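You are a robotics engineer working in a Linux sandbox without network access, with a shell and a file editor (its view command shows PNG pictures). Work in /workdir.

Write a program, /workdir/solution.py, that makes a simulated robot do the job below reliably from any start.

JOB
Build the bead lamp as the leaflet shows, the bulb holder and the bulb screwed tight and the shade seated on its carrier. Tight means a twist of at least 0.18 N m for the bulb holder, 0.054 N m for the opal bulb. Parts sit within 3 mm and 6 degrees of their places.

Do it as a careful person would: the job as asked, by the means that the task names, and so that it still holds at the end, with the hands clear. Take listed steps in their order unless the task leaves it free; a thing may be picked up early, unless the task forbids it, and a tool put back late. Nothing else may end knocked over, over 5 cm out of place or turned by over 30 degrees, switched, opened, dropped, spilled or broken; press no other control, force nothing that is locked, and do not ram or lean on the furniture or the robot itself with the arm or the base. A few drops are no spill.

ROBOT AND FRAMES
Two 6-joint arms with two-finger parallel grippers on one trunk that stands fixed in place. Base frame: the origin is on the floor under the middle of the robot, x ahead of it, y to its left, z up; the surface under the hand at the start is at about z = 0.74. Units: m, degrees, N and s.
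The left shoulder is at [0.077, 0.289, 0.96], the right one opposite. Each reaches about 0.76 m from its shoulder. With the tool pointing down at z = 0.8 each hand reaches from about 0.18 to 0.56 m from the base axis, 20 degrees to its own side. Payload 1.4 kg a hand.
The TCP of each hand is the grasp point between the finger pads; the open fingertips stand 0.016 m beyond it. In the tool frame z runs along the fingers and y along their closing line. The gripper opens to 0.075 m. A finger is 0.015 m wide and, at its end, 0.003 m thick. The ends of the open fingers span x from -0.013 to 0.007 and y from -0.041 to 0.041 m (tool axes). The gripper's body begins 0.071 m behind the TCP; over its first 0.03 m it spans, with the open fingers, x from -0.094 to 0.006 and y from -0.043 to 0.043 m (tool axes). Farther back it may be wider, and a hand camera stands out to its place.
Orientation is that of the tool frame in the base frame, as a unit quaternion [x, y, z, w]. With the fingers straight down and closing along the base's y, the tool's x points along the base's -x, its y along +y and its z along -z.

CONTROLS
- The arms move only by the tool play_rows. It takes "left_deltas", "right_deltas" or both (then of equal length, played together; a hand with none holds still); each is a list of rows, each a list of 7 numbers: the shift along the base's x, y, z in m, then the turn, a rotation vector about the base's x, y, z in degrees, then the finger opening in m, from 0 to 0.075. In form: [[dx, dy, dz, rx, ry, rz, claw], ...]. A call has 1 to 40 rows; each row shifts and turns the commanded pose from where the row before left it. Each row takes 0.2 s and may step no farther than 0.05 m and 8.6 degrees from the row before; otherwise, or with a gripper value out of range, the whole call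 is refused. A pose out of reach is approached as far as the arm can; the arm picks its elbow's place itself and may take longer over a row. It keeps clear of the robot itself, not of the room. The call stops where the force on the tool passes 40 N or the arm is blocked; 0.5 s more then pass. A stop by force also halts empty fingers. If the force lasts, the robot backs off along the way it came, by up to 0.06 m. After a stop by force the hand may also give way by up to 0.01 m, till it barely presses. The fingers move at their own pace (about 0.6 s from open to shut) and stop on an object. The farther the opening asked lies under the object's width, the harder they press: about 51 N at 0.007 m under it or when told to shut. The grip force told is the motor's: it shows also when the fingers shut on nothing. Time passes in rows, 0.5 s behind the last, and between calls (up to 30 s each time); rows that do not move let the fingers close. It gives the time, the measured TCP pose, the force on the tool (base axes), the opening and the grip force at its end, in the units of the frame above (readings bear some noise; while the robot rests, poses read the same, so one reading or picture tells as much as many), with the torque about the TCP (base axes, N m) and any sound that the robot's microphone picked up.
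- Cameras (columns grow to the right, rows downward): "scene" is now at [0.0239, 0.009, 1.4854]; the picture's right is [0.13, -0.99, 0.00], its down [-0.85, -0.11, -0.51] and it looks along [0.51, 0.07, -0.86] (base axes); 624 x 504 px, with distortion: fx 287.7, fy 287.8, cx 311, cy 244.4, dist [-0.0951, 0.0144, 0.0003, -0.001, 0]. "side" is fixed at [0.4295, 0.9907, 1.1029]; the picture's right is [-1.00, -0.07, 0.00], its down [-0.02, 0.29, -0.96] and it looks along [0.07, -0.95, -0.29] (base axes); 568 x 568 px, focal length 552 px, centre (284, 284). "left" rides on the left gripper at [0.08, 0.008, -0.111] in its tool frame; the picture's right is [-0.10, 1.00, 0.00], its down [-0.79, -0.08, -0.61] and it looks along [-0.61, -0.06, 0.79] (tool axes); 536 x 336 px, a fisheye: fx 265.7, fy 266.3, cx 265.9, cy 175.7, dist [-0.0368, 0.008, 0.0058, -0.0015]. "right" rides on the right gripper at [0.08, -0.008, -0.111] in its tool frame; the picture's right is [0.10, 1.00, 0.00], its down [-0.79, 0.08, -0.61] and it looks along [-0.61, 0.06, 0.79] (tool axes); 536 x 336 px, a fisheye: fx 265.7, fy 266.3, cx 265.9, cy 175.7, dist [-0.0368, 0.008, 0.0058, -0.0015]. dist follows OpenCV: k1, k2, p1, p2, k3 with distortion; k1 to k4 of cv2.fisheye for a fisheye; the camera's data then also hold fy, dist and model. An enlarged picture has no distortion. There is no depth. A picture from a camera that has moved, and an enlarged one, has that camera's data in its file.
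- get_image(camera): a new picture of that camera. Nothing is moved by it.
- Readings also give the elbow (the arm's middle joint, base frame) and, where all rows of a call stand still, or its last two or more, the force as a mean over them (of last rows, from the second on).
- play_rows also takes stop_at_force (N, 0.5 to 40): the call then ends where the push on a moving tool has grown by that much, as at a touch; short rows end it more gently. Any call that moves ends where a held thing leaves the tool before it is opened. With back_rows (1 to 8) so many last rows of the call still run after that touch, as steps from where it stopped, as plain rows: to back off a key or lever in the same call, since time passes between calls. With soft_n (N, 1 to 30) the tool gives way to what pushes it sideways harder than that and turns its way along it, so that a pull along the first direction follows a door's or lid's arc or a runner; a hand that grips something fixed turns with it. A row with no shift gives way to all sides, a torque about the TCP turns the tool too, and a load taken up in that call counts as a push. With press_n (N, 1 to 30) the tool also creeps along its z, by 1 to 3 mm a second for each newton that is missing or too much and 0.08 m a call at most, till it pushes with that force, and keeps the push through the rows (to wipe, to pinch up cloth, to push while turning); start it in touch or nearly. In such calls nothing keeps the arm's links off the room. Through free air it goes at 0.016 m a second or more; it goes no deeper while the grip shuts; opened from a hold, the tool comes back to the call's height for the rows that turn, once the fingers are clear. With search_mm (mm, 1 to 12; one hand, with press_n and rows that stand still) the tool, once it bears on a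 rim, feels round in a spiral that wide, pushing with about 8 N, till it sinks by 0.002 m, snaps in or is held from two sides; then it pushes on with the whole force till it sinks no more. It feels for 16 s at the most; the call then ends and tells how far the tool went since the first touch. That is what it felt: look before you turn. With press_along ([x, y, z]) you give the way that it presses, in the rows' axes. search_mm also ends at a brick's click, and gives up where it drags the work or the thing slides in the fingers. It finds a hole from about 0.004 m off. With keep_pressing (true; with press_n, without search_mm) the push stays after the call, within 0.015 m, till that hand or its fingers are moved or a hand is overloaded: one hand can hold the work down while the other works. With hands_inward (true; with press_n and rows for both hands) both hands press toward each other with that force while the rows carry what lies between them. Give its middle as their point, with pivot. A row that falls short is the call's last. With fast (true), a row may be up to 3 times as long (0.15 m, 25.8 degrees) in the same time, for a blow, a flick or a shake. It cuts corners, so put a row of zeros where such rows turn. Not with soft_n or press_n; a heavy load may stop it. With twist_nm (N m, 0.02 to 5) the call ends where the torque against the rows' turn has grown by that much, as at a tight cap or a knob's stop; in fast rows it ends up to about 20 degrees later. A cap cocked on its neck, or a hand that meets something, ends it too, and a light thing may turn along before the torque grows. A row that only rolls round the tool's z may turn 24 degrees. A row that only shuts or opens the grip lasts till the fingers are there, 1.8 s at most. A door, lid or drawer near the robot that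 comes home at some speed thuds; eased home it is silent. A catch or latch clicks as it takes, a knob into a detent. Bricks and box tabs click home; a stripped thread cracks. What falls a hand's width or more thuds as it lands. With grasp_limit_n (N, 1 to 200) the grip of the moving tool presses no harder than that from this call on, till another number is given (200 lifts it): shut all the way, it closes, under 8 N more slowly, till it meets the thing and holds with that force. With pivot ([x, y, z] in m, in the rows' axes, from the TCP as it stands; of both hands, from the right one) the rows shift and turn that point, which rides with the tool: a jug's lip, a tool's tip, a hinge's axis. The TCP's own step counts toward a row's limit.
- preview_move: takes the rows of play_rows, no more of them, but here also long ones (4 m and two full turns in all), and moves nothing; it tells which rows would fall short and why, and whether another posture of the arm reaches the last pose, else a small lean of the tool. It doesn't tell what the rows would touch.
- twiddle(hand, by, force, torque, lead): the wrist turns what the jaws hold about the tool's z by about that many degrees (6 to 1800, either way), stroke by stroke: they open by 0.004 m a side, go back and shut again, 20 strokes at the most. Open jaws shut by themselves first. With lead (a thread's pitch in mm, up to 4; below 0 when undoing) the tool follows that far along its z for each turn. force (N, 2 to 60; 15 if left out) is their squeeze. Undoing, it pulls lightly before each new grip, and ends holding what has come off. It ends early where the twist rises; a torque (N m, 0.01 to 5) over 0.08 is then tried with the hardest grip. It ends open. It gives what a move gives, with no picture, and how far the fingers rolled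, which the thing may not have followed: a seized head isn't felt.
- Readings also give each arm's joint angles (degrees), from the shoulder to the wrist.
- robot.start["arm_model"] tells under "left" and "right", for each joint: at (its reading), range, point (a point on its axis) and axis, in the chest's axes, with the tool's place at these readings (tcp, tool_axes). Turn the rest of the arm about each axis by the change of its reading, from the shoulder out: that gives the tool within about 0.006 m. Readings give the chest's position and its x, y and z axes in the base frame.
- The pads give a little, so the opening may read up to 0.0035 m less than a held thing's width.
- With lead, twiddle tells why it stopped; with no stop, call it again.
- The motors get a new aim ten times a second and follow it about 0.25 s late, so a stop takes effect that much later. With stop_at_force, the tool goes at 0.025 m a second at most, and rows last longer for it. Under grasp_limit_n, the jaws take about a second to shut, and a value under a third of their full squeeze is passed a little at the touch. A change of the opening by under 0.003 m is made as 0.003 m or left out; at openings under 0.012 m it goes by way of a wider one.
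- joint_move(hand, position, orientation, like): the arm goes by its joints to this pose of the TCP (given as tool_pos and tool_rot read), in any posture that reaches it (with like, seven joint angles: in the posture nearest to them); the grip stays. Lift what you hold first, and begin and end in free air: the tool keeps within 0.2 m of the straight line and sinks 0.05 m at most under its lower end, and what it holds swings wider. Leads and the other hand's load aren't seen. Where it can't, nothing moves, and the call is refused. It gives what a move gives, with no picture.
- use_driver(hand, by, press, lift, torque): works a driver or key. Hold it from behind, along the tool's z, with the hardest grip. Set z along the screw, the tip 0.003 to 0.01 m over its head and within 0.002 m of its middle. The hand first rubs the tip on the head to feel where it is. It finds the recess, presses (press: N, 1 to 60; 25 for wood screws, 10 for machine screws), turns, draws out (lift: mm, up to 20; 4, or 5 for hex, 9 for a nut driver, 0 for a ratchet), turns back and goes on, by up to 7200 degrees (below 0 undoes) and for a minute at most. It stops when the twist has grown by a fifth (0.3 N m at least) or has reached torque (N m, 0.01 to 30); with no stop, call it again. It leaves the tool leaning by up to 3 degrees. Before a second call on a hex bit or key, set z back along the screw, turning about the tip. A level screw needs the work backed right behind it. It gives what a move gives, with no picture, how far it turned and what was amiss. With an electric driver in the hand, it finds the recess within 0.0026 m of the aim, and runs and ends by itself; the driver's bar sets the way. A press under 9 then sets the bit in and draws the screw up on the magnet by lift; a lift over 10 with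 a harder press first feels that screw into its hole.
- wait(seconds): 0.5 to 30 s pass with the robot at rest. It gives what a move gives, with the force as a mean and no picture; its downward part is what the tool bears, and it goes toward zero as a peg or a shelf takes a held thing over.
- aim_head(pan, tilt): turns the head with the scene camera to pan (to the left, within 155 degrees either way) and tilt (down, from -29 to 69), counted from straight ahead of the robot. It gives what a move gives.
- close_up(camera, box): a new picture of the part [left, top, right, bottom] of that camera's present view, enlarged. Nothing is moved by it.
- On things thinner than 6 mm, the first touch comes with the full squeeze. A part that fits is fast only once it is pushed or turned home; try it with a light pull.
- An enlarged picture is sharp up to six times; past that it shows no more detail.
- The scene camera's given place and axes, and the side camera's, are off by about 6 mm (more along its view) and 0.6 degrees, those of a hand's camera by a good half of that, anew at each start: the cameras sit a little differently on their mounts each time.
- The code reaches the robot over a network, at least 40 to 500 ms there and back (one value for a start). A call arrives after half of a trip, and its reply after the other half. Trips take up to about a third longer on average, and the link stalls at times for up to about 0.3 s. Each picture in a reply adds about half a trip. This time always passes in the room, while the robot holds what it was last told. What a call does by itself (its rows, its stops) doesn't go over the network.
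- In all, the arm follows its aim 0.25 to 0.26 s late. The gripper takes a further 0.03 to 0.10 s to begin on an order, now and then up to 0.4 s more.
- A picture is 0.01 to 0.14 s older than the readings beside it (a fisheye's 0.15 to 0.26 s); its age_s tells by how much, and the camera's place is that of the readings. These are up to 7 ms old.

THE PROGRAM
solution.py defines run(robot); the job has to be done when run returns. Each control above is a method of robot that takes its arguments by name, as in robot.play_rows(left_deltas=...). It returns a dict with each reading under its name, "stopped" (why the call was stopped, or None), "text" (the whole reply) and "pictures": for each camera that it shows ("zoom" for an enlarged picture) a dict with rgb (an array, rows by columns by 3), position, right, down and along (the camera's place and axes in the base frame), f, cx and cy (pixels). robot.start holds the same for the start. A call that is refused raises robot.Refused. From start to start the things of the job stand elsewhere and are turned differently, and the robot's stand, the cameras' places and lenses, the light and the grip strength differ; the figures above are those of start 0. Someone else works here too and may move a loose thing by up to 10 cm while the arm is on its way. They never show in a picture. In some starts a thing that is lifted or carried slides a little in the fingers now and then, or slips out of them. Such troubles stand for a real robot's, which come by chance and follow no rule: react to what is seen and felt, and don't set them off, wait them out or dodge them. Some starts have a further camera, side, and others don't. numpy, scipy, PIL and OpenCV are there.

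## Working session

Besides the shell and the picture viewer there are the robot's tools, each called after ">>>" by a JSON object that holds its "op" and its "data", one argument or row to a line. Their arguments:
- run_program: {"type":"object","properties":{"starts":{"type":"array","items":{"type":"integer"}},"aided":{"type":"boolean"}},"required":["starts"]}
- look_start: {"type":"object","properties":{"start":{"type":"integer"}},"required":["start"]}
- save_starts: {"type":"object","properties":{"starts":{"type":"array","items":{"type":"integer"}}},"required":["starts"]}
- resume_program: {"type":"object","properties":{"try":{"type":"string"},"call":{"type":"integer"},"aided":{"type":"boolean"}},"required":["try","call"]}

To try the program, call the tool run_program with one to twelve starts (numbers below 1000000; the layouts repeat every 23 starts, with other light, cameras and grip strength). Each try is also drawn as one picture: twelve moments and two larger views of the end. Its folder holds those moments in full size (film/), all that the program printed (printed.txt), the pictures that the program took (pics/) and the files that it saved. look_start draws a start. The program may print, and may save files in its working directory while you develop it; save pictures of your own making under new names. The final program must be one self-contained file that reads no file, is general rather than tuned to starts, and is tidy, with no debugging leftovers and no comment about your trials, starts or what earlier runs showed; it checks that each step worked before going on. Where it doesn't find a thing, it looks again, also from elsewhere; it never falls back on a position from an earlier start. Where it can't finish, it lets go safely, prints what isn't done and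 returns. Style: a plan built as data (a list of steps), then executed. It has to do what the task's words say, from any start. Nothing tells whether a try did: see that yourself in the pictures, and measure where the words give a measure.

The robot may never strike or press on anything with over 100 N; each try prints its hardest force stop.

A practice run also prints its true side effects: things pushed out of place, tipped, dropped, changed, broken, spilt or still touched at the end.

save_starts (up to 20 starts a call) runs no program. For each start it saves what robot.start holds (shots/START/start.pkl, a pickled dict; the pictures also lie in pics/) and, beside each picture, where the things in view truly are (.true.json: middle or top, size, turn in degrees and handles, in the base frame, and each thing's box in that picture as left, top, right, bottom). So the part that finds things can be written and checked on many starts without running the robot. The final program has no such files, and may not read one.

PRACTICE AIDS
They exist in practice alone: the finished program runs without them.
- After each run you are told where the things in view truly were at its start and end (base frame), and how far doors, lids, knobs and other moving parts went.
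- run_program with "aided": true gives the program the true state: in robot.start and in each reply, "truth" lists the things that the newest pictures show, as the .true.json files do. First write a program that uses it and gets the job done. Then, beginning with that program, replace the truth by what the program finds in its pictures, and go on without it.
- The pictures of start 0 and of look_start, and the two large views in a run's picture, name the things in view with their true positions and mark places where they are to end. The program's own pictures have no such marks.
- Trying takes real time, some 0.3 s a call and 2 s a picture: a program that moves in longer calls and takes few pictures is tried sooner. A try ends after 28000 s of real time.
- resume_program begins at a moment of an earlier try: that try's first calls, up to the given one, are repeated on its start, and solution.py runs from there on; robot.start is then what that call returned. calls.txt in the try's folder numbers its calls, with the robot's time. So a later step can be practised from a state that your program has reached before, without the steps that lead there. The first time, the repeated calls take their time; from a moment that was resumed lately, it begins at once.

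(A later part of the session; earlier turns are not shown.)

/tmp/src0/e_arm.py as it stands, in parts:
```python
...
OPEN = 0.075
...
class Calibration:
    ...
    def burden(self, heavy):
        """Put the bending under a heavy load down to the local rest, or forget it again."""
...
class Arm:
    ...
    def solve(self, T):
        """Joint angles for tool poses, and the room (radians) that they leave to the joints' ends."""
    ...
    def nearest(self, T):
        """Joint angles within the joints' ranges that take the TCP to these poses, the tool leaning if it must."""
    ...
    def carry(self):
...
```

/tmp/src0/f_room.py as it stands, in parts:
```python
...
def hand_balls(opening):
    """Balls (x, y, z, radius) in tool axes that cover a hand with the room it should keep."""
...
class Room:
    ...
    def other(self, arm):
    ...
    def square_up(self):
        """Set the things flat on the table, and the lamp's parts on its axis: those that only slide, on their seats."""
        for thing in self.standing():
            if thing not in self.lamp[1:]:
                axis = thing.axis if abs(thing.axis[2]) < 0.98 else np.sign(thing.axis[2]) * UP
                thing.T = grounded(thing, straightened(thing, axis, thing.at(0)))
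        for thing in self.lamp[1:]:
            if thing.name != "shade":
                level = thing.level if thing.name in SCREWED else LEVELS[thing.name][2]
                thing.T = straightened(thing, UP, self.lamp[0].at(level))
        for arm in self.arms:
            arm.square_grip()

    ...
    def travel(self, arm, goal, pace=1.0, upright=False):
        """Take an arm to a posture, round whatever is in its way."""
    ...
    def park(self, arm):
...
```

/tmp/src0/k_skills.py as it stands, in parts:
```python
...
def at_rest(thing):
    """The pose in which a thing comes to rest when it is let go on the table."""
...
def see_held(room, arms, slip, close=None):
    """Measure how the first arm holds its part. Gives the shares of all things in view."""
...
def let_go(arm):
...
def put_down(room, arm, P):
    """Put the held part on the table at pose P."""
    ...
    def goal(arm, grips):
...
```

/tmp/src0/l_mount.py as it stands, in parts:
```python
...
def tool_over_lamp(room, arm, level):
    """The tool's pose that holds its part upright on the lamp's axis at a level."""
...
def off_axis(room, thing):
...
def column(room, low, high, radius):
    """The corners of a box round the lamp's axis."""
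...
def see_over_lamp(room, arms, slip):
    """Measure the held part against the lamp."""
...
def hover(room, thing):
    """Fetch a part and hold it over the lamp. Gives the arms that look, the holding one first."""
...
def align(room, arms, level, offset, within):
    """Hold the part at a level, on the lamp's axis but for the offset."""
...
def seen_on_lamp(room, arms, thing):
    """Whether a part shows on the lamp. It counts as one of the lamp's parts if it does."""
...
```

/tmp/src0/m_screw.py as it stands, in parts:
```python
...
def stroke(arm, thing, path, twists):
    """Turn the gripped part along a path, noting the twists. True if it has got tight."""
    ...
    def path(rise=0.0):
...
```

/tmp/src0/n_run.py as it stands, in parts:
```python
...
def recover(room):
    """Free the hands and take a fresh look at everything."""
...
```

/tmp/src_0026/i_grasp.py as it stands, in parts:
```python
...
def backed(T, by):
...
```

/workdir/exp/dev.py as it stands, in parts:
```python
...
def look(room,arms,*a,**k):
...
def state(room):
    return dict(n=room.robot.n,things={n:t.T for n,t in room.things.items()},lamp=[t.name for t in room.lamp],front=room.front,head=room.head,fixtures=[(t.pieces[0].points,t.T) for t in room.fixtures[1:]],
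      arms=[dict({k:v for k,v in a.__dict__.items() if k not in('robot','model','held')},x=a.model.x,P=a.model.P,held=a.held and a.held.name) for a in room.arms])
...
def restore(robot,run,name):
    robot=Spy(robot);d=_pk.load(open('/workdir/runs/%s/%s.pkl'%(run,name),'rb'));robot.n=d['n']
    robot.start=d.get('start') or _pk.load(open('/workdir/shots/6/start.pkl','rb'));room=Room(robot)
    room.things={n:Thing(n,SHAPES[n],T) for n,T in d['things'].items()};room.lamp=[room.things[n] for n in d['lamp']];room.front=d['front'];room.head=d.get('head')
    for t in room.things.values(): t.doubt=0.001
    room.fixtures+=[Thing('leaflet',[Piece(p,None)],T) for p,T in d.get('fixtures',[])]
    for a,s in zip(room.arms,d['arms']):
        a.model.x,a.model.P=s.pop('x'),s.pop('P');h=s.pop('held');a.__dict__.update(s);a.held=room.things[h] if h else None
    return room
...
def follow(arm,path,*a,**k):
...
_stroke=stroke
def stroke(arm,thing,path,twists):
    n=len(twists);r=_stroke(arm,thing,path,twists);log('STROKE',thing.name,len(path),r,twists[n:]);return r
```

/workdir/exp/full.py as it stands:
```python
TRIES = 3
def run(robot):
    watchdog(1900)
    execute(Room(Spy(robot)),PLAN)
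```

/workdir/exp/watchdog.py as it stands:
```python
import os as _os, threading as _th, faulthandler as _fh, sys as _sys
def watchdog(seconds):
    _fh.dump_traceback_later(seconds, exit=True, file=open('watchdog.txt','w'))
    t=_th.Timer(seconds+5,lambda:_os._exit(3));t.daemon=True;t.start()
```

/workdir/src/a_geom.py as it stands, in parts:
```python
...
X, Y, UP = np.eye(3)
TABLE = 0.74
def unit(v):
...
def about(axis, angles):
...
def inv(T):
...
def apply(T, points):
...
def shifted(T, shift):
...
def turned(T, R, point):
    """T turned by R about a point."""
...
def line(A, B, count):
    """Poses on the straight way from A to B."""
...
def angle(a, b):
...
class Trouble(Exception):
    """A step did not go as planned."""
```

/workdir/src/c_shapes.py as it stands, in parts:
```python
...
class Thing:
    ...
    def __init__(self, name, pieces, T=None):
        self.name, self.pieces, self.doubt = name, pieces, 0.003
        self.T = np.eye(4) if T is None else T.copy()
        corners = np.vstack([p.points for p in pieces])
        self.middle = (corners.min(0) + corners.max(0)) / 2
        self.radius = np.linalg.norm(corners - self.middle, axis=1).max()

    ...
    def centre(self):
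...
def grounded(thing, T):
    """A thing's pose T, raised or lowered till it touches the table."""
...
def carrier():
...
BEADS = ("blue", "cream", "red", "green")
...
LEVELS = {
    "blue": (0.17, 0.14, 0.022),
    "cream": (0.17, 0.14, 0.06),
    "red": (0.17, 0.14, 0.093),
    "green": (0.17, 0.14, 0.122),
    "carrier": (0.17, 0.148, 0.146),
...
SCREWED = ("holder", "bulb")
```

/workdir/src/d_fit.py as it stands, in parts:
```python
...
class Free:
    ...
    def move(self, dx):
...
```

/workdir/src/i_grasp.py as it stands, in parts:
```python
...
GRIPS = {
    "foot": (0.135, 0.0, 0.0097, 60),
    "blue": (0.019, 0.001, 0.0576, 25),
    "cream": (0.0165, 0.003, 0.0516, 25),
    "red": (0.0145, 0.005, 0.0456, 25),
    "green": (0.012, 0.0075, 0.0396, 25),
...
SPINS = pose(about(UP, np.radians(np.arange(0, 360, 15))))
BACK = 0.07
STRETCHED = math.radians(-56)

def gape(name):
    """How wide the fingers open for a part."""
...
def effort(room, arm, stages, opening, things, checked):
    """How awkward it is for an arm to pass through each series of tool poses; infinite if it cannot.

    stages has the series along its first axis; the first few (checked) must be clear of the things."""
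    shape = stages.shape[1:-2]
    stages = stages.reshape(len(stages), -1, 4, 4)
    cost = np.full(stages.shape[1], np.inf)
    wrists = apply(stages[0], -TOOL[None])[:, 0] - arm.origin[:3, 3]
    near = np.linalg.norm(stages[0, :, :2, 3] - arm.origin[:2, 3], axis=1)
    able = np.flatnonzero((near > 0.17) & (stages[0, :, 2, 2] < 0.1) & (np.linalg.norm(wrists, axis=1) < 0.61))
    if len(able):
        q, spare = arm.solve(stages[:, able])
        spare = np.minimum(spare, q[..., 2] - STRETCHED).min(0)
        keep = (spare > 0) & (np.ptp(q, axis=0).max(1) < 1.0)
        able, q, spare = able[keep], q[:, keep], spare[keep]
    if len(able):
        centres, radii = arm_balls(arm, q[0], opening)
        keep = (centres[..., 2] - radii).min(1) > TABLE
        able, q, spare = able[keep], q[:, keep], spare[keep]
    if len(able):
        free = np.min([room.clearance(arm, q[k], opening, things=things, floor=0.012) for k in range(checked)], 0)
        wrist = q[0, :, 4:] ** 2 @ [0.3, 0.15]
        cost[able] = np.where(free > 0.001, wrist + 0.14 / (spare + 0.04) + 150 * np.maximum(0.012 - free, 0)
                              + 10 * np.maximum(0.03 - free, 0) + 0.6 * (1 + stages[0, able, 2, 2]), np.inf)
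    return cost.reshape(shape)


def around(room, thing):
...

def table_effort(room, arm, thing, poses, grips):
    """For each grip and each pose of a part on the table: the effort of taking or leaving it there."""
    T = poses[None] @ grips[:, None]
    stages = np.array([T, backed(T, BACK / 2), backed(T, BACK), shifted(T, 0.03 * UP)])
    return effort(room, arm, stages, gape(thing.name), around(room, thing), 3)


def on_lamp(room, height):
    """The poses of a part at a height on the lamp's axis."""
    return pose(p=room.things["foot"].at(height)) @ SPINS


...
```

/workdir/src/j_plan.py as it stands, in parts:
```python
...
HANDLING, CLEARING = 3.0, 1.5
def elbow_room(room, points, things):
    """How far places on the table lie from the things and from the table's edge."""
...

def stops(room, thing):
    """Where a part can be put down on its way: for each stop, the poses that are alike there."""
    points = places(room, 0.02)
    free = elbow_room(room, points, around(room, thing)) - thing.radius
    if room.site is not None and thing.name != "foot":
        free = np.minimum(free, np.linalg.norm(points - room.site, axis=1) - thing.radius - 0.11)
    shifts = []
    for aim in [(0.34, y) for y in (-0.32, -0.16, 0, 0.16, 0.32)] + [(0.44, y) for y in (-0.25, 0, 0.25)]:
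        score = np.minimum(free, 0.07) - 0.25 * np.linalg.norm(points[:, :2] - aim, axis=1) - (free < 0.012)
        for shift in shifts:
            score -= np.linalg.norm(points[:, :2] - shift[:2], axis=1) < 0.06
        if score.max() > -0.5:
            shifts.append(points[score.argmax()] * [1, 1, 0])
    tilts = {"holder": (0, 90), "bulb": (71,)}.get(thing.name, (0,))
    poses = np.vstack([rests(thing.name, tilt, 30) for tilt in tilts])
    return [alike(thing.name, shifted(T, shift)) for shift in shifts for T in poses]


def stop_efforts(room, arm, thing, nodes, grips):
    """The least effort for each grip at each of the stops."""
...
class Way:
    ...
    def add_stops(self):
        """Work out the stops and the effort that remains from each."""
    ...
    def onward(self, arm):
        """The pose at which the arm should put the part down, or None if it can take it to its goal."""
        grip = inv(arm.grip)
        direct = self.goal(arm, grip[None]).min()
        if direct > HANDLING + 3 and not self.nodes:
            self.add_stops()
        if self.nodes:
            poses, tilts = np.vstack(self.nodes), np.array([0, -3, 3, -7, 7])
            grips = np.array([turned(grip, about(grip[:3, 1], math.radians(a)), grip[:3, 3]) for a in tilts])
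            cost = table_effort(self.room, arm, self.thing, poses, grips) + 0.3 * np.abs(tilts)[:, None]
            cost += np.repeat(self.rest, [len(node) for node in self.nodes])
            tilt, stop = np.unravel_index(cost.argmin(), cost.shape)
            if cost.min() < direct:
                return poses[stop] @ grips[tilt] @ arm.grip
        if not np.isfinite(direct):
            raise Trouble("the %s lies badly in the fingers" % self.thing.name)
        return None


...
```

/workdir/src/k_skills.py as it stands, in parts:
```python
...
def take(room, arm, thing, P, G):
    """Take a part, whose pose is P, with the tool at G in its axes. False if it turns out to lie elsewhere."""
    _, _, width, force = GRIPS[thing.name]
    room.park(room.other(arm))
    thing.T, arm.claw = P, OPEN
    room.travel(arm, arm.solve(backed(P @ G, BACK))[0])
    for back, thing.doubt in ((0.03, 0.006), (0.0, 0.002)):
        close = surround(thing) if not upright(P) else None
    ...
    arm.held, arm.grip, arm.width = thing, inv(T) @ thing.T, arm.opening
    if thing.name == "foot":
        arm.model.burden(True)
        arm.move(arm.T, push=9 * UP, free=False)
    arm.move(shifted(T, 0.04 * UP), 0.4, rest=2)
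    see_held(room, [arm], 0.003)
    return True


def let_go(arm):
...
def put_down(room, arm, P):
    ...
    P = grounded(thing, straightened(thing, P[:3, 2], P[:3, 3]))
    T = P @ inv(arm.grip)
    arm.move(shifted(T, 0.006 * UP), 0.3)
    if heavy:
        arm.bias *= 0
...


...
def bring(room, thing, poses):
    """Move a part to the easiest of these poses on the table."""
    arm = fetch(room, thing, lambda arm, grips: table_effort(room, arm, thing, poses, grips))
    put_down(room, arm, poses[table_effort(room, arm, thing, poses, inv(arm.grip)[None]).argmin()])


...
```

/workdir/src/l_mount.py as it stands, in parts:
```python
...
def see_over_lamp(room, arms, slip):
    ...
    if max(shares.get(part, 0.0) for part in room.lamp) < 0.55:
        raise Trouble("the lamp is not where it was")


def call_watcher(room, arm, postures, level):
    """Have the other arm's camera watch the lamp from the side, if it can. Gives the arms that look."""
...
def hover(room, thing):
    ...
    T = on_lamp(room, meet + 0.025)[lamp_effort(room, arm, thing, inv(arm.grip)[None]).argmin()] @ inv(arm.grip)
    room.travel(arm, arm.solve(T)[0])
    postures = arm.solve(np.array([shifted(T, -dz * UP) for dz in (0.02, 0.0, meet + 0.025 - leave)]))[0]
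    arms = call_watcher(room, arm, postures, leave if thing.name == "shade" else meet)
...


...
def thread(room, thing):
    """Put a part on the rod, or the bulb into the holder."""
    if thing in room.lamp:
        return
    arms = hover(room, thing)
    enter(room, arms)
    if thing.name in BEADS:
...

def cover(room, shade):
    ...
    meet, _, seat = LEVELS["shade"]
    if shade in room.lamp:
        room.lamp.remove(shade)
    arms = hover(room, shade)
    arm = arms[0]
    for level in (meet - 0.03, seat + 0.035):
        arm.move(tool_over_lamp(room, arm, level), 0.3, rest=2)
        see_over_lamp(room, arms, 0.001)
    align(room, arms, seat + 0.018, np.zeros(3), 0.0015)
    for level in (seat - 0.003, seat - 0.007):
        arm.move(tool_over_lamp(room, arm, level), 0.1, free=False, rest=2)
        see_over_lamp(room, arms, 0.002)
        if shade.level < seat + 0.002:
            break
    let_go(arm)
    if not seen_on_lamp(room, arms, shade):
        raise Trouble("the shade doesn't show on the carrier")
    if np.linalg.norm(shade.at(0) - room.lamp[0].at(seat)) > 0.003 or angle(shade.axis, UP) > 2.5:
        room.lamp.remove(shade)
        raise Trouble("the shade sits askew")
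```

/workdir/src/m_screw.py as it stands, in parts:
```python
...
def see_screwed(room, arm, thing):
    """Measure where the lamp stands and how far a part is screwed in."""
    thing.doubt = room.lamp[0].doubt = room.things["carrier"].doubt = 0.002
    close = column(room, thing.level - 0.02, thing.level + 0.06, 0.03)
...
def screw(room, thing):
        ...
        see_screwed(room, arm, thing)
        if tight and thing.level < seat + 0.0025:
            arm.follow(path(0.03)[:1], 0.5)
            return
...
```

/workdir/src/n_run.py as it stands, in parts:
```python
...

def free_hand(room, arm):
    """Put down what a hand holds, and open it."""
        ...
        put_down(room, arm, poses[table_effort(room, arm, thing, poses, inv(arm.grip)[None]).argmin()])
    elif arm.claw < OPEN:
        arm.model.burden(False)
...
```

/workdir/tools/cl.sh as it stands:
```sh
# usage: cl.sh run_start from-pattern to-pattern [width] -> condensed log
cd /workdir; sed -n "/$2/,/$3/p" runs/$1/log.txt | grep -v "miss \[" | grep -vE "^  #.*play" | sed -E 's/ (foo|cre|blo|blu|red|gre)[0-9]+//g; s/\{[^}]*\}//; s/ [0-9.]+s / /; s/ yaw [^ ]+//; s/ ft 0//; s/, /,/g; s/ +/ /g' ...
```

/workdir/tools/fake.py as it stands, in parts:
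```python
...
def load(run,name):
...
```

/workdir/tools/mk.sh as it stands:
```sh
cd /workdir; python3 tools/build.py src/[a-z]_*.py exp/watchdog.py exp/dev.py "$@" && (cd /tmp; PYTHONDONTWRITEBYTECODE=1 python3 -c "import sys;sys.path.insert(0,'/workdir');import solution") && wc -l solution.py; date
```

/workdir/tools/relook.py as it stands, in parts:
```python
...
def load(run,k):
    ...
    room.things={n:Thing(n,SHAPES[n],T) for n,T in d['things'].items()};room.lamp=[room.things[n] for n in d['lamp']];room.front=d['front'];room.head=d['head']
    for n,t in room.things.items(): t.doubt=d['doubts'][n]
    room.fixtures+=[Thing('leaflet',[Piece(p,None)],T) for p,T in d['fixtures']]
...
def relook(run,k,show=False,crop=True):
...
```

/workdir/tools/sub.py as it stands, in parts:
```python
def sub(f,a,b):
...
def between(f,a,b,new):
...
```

```bash
cd /workdir; sh tools/cl.sh 026_start25 "SAVED foot" "STEP foot" 170 | head -50
```

```text
SAVED foot 0
 #7 t=13.8 aim_ r0 [0.1914,-0.4124,1.0043] F [0.9,-0.2,1.3] M [-0.02,0.07,0.01] 0.075 0.0 
SURVEY 1 front 0.298 9.7s
>> take right holder 
look1 r [0.6,-2.6,-1.5,-0.0,0.3,0.1] hol65 bul75 
look2 r [0.7,0.6,-0.2,-0.1,0.1,0.1] hol78 bul77 
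look3 r [-1.2,0.0,-0.7,-0.2,0.2,0.1] hol73 bul77 grip [1.1,0.7,-1.8,-0.0,1.1,-0.5] 
TROUBLE t=43 the holder lies badly in the fingers @ stand>bring>fetch>onward
>> recover 
>> free_hand right
>> put_down right 
look4 r [0.0,-0.5,0.2,-0.1,0.0,-0.1] hol77 bul77 grip [-0.0,-0.0,0.0,0.0,0.0,-0.0] 
look5 r [0.3,-0.4,-0.4,-0.1,0.0,-0.1] hol64 bul77 
>> free_hand left
SURVEY 2 front 0.298 0.8s
>> take right holder 
look6 r [-0.4,-0.3,-0.0,-0.1,-0.0,0.0] hol70 bul63 
look7 r [0.2,-0.1,-0.0,-0.1,0.1,-0.1] hol64 bul77 
look8 r [-0.6,0.0,-0.2,-0.1,0.1,0.1] hol75 bul64 grip [0.7,0.7,-2.1,0.0,1.9,0.1] 
TROUBLE t=82 the holder lies badly in the fingers @ stand>bring>fetch>onward
>> recover 
>> free_hand right
>> put_down right 
look9 r [-0.0,-0.2,0.1,-0.1,0.0,0.0] hol76 bul92 grip [-0.0,0.0,-0.0,0.0,0.1,0.0] 
look10 r [-0.1,-0.3,-0.4,-0.1,0.1,-0.1] hol60 bul71 
>> free_hand left
SURVEY 3 front 0.298 0.9s
>> take right holder 
look11 r [-0.4,-0.2,-0.0,0.0,0.0,0.0] hol69 bul68 
look12 r [-0.1,0.0,-0.0,-0.1,0.1,-0.0] hol67 bul79 
look13 r [-0.3,-0.0,-0.2,-0.0,0.1,-0.0] hol71 bul71 grip [0.9,-0.5,-2.0,0.2,1.5,1.0] 
>> put_down right 
look14 r [1.9,4.8,-3.0,1.0,0.1,0.0] sha95 hol88 grip [0.1,0.2,1.9,0.1,-1.3,0.1] 
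look15 r [-0.2,-0.7,-1.5,0.3,0.1,-0.0] sha93 hol67 
>> take left foot 
look16 l [-15.3,-11.4,-7.0,-0.6,0.9,-0.3] sha95 bul62 
look17 l [0.3,1.3,-0.6,0.0,0.0,0.0] sha97 bul72 
look18 l [-2.2,0.8,-2.7,0.7,0.4,-0.0] sha100 bul67 grip [-0.1,-1.1,-1.8,0.0,0.3,-0.1] 
>> put_down left 
look19 l [-0.9,-3.1,-2.1,0.3,-0.2,-0.1] hol74 bul67 sha98 grip [0.1,0.1,-0.3,-0.0,0.1,0.0] 
look20 l [-0.1,-0.7,0.6,-0.1,0.0,0.1] hol74 bul68 sha96 
STEP foot True t=169 dt=169 real=183 cpu=40
```

```bash
cd /workdir; cat > /tmp/e7.py <<'E'
import sys;sys.path.insert(0,'tools')
from sub import *
# leaving parts on the table
sub('src/i_grasp.py','''        keep = (spare > 0) & (np.ptp(q, axis=0).max(1) < 1.0)''','''        keep = (spare > (0 if arm.held is None else -0.025)) & (np.ptp(q, axis=0).max(1) < 1.0)''')
between('src/i_grasp.py','def table_effort(','def on_lamp(','''def sunk(T, opening):
    """How far a hand at each of these poses must be raised to clear the table."""
    balls = hand_balls(opening)
    return (TABLE + 0.0005 - T[..., 2, 3] - (T[..., 2, :3] @ balls[:, :3].T - balls[:, 3]).min(-1)).clip(0)


def table_effort(room, arm, thing, poses, grips, drop=0.0):
    """For each grip and each pose of a part on the table: the effort of taking or leaving it there.

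    Where the hand would touch the table, the part may be let go up to drop (m) higher."""
    T = poses[None] @ grips[:, None]
    rise = np.minimum(sunk(T, gape(thing.name)), drop) if drop else np.zeros(T.shape[:2])
    T = shifted(T, rise[..., None] * UP)
    stages = np.array([T, backed(T, BACK / 2), backed(T, BACK), shifted(T, 0.03 * UP)])
    return effort(room, arm, stages, gape(thing.name), around(room, thing), 3) + 400 * rise


def best_leaving(room, arm, poses, more=0.0):
    """Of these poses on the table, the easiest for the held part, tilted a little if need be; and its effort."""
    grip, tilts = inv(arm.grip), np.array([0, -3, 3, -7, 7])
    grips = np.array([turned(grip, about(grip[:3, 1], math.radians(a)), grip[:3, 3]) for a in tilts])
    cost = table_effort(room, arm, arm.held, poses, grips, DROP) + 0.4 * np.abs(tilts)[:, None] + more
    tilt, best = np.unravel_index(cost.argmin(), cost.shape)
    return poses[best] @ grips[tilt] @ arm.grip, cost.min()


''')
sub('src/i_grasp.py','BACK = 0.07\n','BACK, DROP = 0.07, 0.008\n')
sub('src/j_plan.py','''def stops(room, thing):
    """Where a part can be put down on its way: for each stop, the poses that are alike there."""
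''','''def free_spots(room, thing):
    """The x and y of a few places, spread over the table, with room for a part."""
''')
sub('src/j_plan.py','''            shifts.append(points[score.argmax()] * [1, 1, 0])
''','''            shifts.append(points[score.argmax()] * [1, 1, 0])
    return shifts


def stops(room, thing):
    """Where a part can be put down on its way: for each stop, the poses that are alike there."""
''')
sub('src/j_plan.py','for shift in shifts for T in poses]','for shift in free_spots(room, thing) for T in poses]')
between('src/j_plan.py','''        grip = inv(arm.grip)
        direct =''','''        if not np.isfinite(direct):''','''        direct = self.goal(arm, inv(arm.grip)[None]).min()
        if direct > HANDLING + 3 and not self.nodes:
            self.add_stops()
        if self.nodes:
            rest = np.repeat(self.rest, [len(node) for node in self.nodes])
            stop, cost = best_leaving(self.room, arm, np.vstack(self.nodes), rest)
            if cost < direct:
                return stop
''')
sub('src/k_skills.py','''    T = P @ inv(arm.grip)
    arm.move(shifted(T, 0.006 * UP), 0.3)''','''    T = P @ inv(arm.grip)
    T = shifted(T, sunk(T, gape(thing.name)) * UP)
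    arm.move(shifted(T, 0.006 * UP), 0.3)''')
sub('src/k_skills.py','''table_effort(room, arm, thing, poses, grips))
    put_down(room, arm, poses[table_effort(room, arm, thing, poses, inv(arm.grip)[None]).argmin()])''','''table_effort(room, arm, thing, poses, grips, DROP))
    put_down(room, arm, best_leaving(room, arm, poses)[0])''')
sub('src/k_skills.py','''    if thing.name == "foot":
        arm.model.burden(True)''','''    if thing in room.lamp:
        room.lamp.remove(thing)
    if thing.name == "foot":
        arm.model.burden(True)''')
sub('src/k_skills.py','''    see_held(room, [arm], 0.003)
    return True''','''    see_held(room, [arm], 0.003)
    if thing.name in BEADS + ("bulb",) and apply(arm.grip, height * UP)[2] > 0.0125:
        raise Trouble("the %s has slid to the fingertips" % thing.name)
    return True''')
sub('src/k_skills.py','_, _, width, force = GRIPS','height, _, width, force = GRIPS')
between('src/n_run.py','def free_hand(','    elif arm.claw < OPEN','''def set_aside(room, arm):
    """Put the held part down: right below if there is room, and askew if it can't be set straight."""
    thing = arm.held
    if room.lamp and np.linalg.norm(off_axis(room, thing)) < 0.04:
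        rise = max(0.0, LEVELS[thing.name][0] + 0.03 - thing.level)
        arm.follow(arm.nearest(line(arm.T, shifted(arm.T, rise * UP), 8)[1:]), 0.3)
    room.park(room.other(arm))
    below = at_rest(thing)
    free = elbow_room(room, apply(below, thing.dots), around(room, thing)).min()
    askew = SPINS @ grounded(thing, shifted(thing.T, -thing.centre))
    for poses in ([below[None]] * int(free > 0.01), stops(room, thing),
                  [shifted(askew, spot) for spot in free_spots(room, thing)]):
        P, cost = best_leaving(room, arm, np.vstack(poses)) if poses else (None, np.inf)
        if cost < 15:
            return put_down(room, arm, P)
    raise Trouble("there is no place to put the %s down" % thing.name)


def free_hand(room, arm):
    """Put down what a hand holds, and open it."""
    if arm.held is not None:
        set_aside(room, arm)
''')
# parts that are screwed home keep their level
sub('src/c_shapes.py','self.name, self.pieces, self.doubt = name, pieces, 0.003','self.name, self.pieces, self.doubt, self.tight = name, pieces, 0.003, False')
sub('src/f_room.py','thing.level if thing.name in SCREWED else','thing.level if thing.name in SCREWED and not thing.tight else')
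sub('src/f_room.py',"those that only slide, on their seats","on their seats, unless still unscrewed")
between('src/m_screw.py','    thing.doubt = room.lamp[0].doubt =','def stroke(','''    carrier, close = room.things["carrier"], column(room, thing.level - 0.02, thing.level + 0.06, 0.03)
    for doubt in (0.002, 0.007):
        thing.doubt, room.lamp[0].doubt, carrier.doubt = 0.002, doubt, doubt
        if look(room, [arm], carrier, close).get(thing, 0.0) > 0.45:
            return
    raise Trouble("the %s doesn't show on the lamp" % thing.name)


''')
sub('src/m_screw.py','''        if tight and thing.level < seat + 0.0025:
''','''        if tight and thing.level < seat + 0.003:
            thing.tight = True
''')
# over the lamp
sub('src/l_mount.py','''        raise Trouble("the lamp is not where it was")
''','''        raise Trouble("the lamp is not where it was")
    if angle(thing.axis, UP) > 22 or thing.name == "bulb" and shares[thing] < 0.66:
        raise Trouble("the %s has turned in the fingers" % thing.name)
''')
sub('src/l_mount.py','''    room.travel(arm, arm.solve(T)[0])
    postures''','''    if np.linalg.norm(off_axis(room, thing)) < 0.02:
        T = tool_over_lamp(room, arm, meet + 0.025)
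    room.travel(arm, arm.solve(T)[0])
    postures''')
between('src/l_mount.py','''    if shade in room.lamp:
        room.lamp.remove(shade)''',None,'''    arms = hover(room, shade)
    arm, offset = arms[0], np.zeros(3)
    for level in (meet - 0.03, seat + 0.035):
        arm.move(tool_over_lamp(room, arm, level), 0.3, rest=2)
        see_over_lamp(room, arms, 0.001)
    align(room, arms, seat + 0.018, offset, 0.002)
    for _ in range(3):
        align(room, arms, seat + 0.006, offset, 0.0012)
        for level in (seat - 0.003, seat - 0.007):
            arm.move(shifted(tool_over_lamp(room, arm, level), offset), 0.1, free=False, rest=2)
            see_over_lamp(room, arms, 0.002)
            if shade.level < seat + 0.002:
                break
        miss = off_axis(room, shade)
        if np.linalg.norm(miss) < 0.0016:
            break
        offset = 0.7 * offset - 0.0008 * unit(miss)
    let_go(arm)
    if not seen_on_lamp(room, arms, shade):
        raise Trouble("the shade doesn't show on the carrier")
    if np.linalg.norm(off_axis(room, shade)) > 0.003 or shade.level > seat + 0.0025 or angle(shade.axis, UP) > 2.5:
        raise Trouble("the shade sits askew")
''')
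sub('exp/dev.py',"lamp=[t.name for t in room.lamp],","lamp=[t.name for t in room.lamp],tight=[t.name for t in room.lamp if t.tight],")
sub('exp/dev.py',"    for t in room.things.values(): t.doubt=0.001\n","    for t in room.things.values(): t.doubt,t.tight=0.001,t.name in d.get('tight',[])\n")
sub('tools/relook.py',"t.doubt=d['doubts'][n]","t.doubt,t.tight=d['doubts'][n],n in d.get('tight',[])")
E
python3 /tmp/e7.py; cat tools/fake.py; time python3 tools/fake.py 2 7 13 36 25
```

```text
"""Kinematic dry run of the whole plan on stored layouts."""
import sys,os,time,pickle,traceback;sys.path.insert(0,'/workdir/tools')
os.environ['OMP_NUM_THREADS']='1';os.environ['OPENBLAS_NUM_THREADS']='1'
import glob,re
import numpy as np
src='\n'.join(re.sub(r'^from [a-z]_\w+ import \*\n','',open(f).read(),flags=re.M) for f in sorted(glob.glob('/workdir/src/[a-z]_*.py')))
open('/tmp/fake_src.py','w').write(src);exec(compile(src,'/tmp/fake_src.py','exec'))
FRICTION*=1e-3;STIFFNESS*=1e6
out=[]
class Fake:
    Refused=KeyError
    def __init__(s):
        s.start=pickle.load(open('/workdir/shots/0/start.pkl','rb'));s.t=0;s.calls=0;s.width=0.03;s.open={'left':.075,'right':.075};s.turned=0;s.worst=1
    def play_rows(s,grasp_limit_n=None,**k):
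        (key,rows),=k.items();side=key[:-7];arm=[a for a in s.room.arms if a.side==side][0];T=arm.reading.copy()
        for r in rows: T=pose(rot(np.radians(r[3:6]))@T[:3,:3],T[:3,3]+r[:3])
        s.t+=0.2*len(rows)+0.8;s.calls+=1
        s.open[side]=rows[-1][6] or s.width
        m=0.07
        if s.screwing is not None and rows[-1][6]==0 and arm.held is None:
            th=s.screwing;th.T=shifted(th.T,UP*THREADS[th.name][2]*sum(r[5] for r in rows)/360)
            if th.level<LEVELS[th.name][2]: th.T[2,3]=TABLE+LEVELS[th.name][2];m=0.5
        return {'stopped':None,side+'_tool_rot':Rotation.from_matrix(T[:3,:3]).as_quat(),side+'_tool_pos':T[:3,3],side+'_opening':s.open[side],side+'_moment':[0,0,m]}
    screwing=None
def look(room,arms,*a,**k):
    room.square_up();room.robot.t+=0.7*len(arms);room.robot.pics+=len(arms)
    for a in arms: a.carry()
    return {t:1.0 for t in room.things.values()}
def survey(room):
    for a in room.arms:
        if a.held is None: room.park(a)
_take,_stroke,_cw,_lower,_bs=take,stroke,call_watcher,lower,best_stroke
def take(room,arm,thing,P,G):
    room.robot.width=GRIPS[thing.name][2];room.robot.screwing=None
    out.append('%s%s%d'%(thing.name[:3],arm.side[0].upper(),angle((P@G)[:3,2],-UP)));return _take(room,arm,thing,P,G)
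def best_stroke(room,thing):
    r=_bs(room,thing);room.robot.screwing=thing;room.robot.width=GRIPS[thing.name][2];out.append('[%s%d/%d]'%(r[0].side[0].upper(),r[2]*STEP,angle(r[1][:3,2],-UP)));return r
def call_watcher(room,arm,*a):
    r=_cw(room,arm,*a);out[-1]+='>%d'%angle(arm.T[:3,2],-UP)+('' if len(r)>1 else '!');return r
def lower(room,arm):
    _lower(room,arm);out[-1]+='_%d'%(1000*(arm.held.level-LEVELS[arm.held.name][2]))
_rake=rake
def rake(room,t,sh):
    out.append('RAKE');_rake(room,t,sh);room.things[t.name]=t;out.append(str(t.centre[:2].round(2)))
def make(s):
    f=Fake();f.pics=0;room=f.room=Room(f)
    for a in room.arms: a.model.x*=0;a.motors=a.command=PARKED[a.side];a.reading=a.origin@chain(a.motors)[0]
    Ts,room.front,fx=pickle.load(open('/workdir/shots/layout%d.pkl'%s,'rb'))
    room.things={n:Thing(n,SHAPES[n],T) for n,T in Ts.items()};room.fixtures+=[Thing('leaflet',[Piece(p,None)],T) for p,T in fx]
    return room
if __name__=='__main__':
  for s in map(int,sys.argv[1:]):
    t0=time.time();out.clear();room=make(s);f=room.robot
    for words,action,name in PLAN:
        try:
            action(room,within_reach(room,name))
            if name=='foot': out.append(str(room.lamp[0].T[:2,3].round(2)))
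        except Trouble as e:
            out.append('TROUBLE(%s: %s)'%(name,e))
            if os.environ.get('TB'): traceback.print_exc()
            break
    else: withdraw(room)
    print(s,' '.join(out),'| %ds %dc %dp cpu%d'%(f.t,f.calls,f.pics,time.time()-t0),flush=True)
def load(run,name):
    d=pickle.load(open('/workdir/runs/%s/%s.pkl'%(run,name),'rb'));f=Fake();f.pics=0
    f.start=pickle.load(open('/workdir/runs/%s/foot.pkl'%run,'rb'))['start'];room=f.room=Room(f)
    room.things={n:Thing(n,SHAPES[n],T) for n,T in d['things'].items()};room.lamp=[room.things[n] for n in d['lamp']];room.front=d['front'];room.head=d['head']
    room.fixtures+=[Thing('leaflet',[Piece(p,None)],T) for p,T in d['fixtures']]
    for a,s in zip(room.arms,d['arms']):
        a.model.x,a.model.P=s.pop('x'),s.pop('P');h=s.pop('held');a.__dict__.update(s);a.held=room.things[h] if h else None
        a.command=a.motors.copy();a.bias*=0
    return room
2 holR9 fooL41 [ 0.38 -0.11] bluR30>30_55 creL30>30_17 redL36>36_0 greR24>24_1 carL29>29_0 holR14>74 [R234/0] RAKE shaR62 [ 0.7  -0.28] bulR49 bulR5>66 [R234/2] shaR51>50 | 906s 285c 145p cpu18
7 fooL42 [0.39 0.05] bluL20>21_61 creL26>27_18 redL27>27_1 greL17>18_1 carL26>26_1 holR20>69 [L234/2] RAKE shaR68 [ 0.71 -0.25] RAKE shaR54 [ 0.57 -0.33] bulR25>44 [L150/17] shaL44>45 | 872s 278c 144p cpu10
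13 bulR11 fooL33 [ 0.38 -0.11] bluL45>44_39 creR33>33_15 redL30>30_0 RAKE shaR65 [0.54 0.05] greL36>36_0 carL29>30_1 holL5>84 [R234/0] bulR22>49 [R186/5] shaR57>57 | 878s 273c 141p cpu12Traceback (most recent call last):
  File "/workdir/tools/fake.py", line 53, in <module>
    t0=time.time();out.clear();room=make(s);f=room.robot
                                    ~~~~^^^
  File "/workdir/tools/fake.py", line 48, in make
    Ts,room.front,fx=pickle.load(open('/workdir/shots/layout%d.pkl'%s,'rb'))
                                 ~~~~^^^^^^^^^^^^^^^^^^^^^^^^^^^^^^^^^^^^^^
FileNotFoundError: [Errno 2] No such file or directory: '/workdir/shots/layout36.pkl'

real	0m41.540s
user	0m40.554s
sys	0m0.943s
```

```bash
cd /workdir; cat > /tmp/t6.py <<'E'
import sys;sys.path.insert(0,'/workdir/tools')
import fake as F, numpy as np, time
for run,k,turn in (('026_start36','look072',0),('026_start10','look087',45),('026_start10','look087',-45),('026_start36','look072',35),('026_start4','look115',25),('026_start4','look062',-30)):
    room=F.load(run,k);arm=[a for a in room.arms if a.held][0];t=arm.held;room.robot.width=arm.width
    for a in room.arms: room.robot.open[a.side]=a.opening
    arm.grip=F.turned(arm.grip,F.about(F.Y,np.radians(turn)),np.zeros(3));arm.carry();t0=time.time()
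    try:
        F.recover(room);print(run,k,t.name,'ok',t.centre.round(3),round(F.angle(t.axis,F.UP)),'%.1fs'%(time.time()-t0))
    except F.Trouble as e: print(run,k,t.name,e)
E
python3 /tmp/t6.py; sh tools/mk.sh exp/full.py
```

```text
026_start36 look072 green ok [0.482 0.061 0.752] 0 0.3s
026_start10 look087 bulb ok [ 0.406 -0.374  0.758] 71 0.5s
026_start10 look087 bulb ok [ 0.336 -0.352  0.758] 71 0.2s
026_start36 look072 green ok [0.482 0.061 0.752] 0 0.3s
026_start4 look115 shade ok [0.452 0.22  0.806] 0 0.3s
026_start4 look062 carrier ok [0.432 0.261 0.748] 0 0.1s
2393 solution.py
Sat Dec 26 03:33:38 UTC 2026
```

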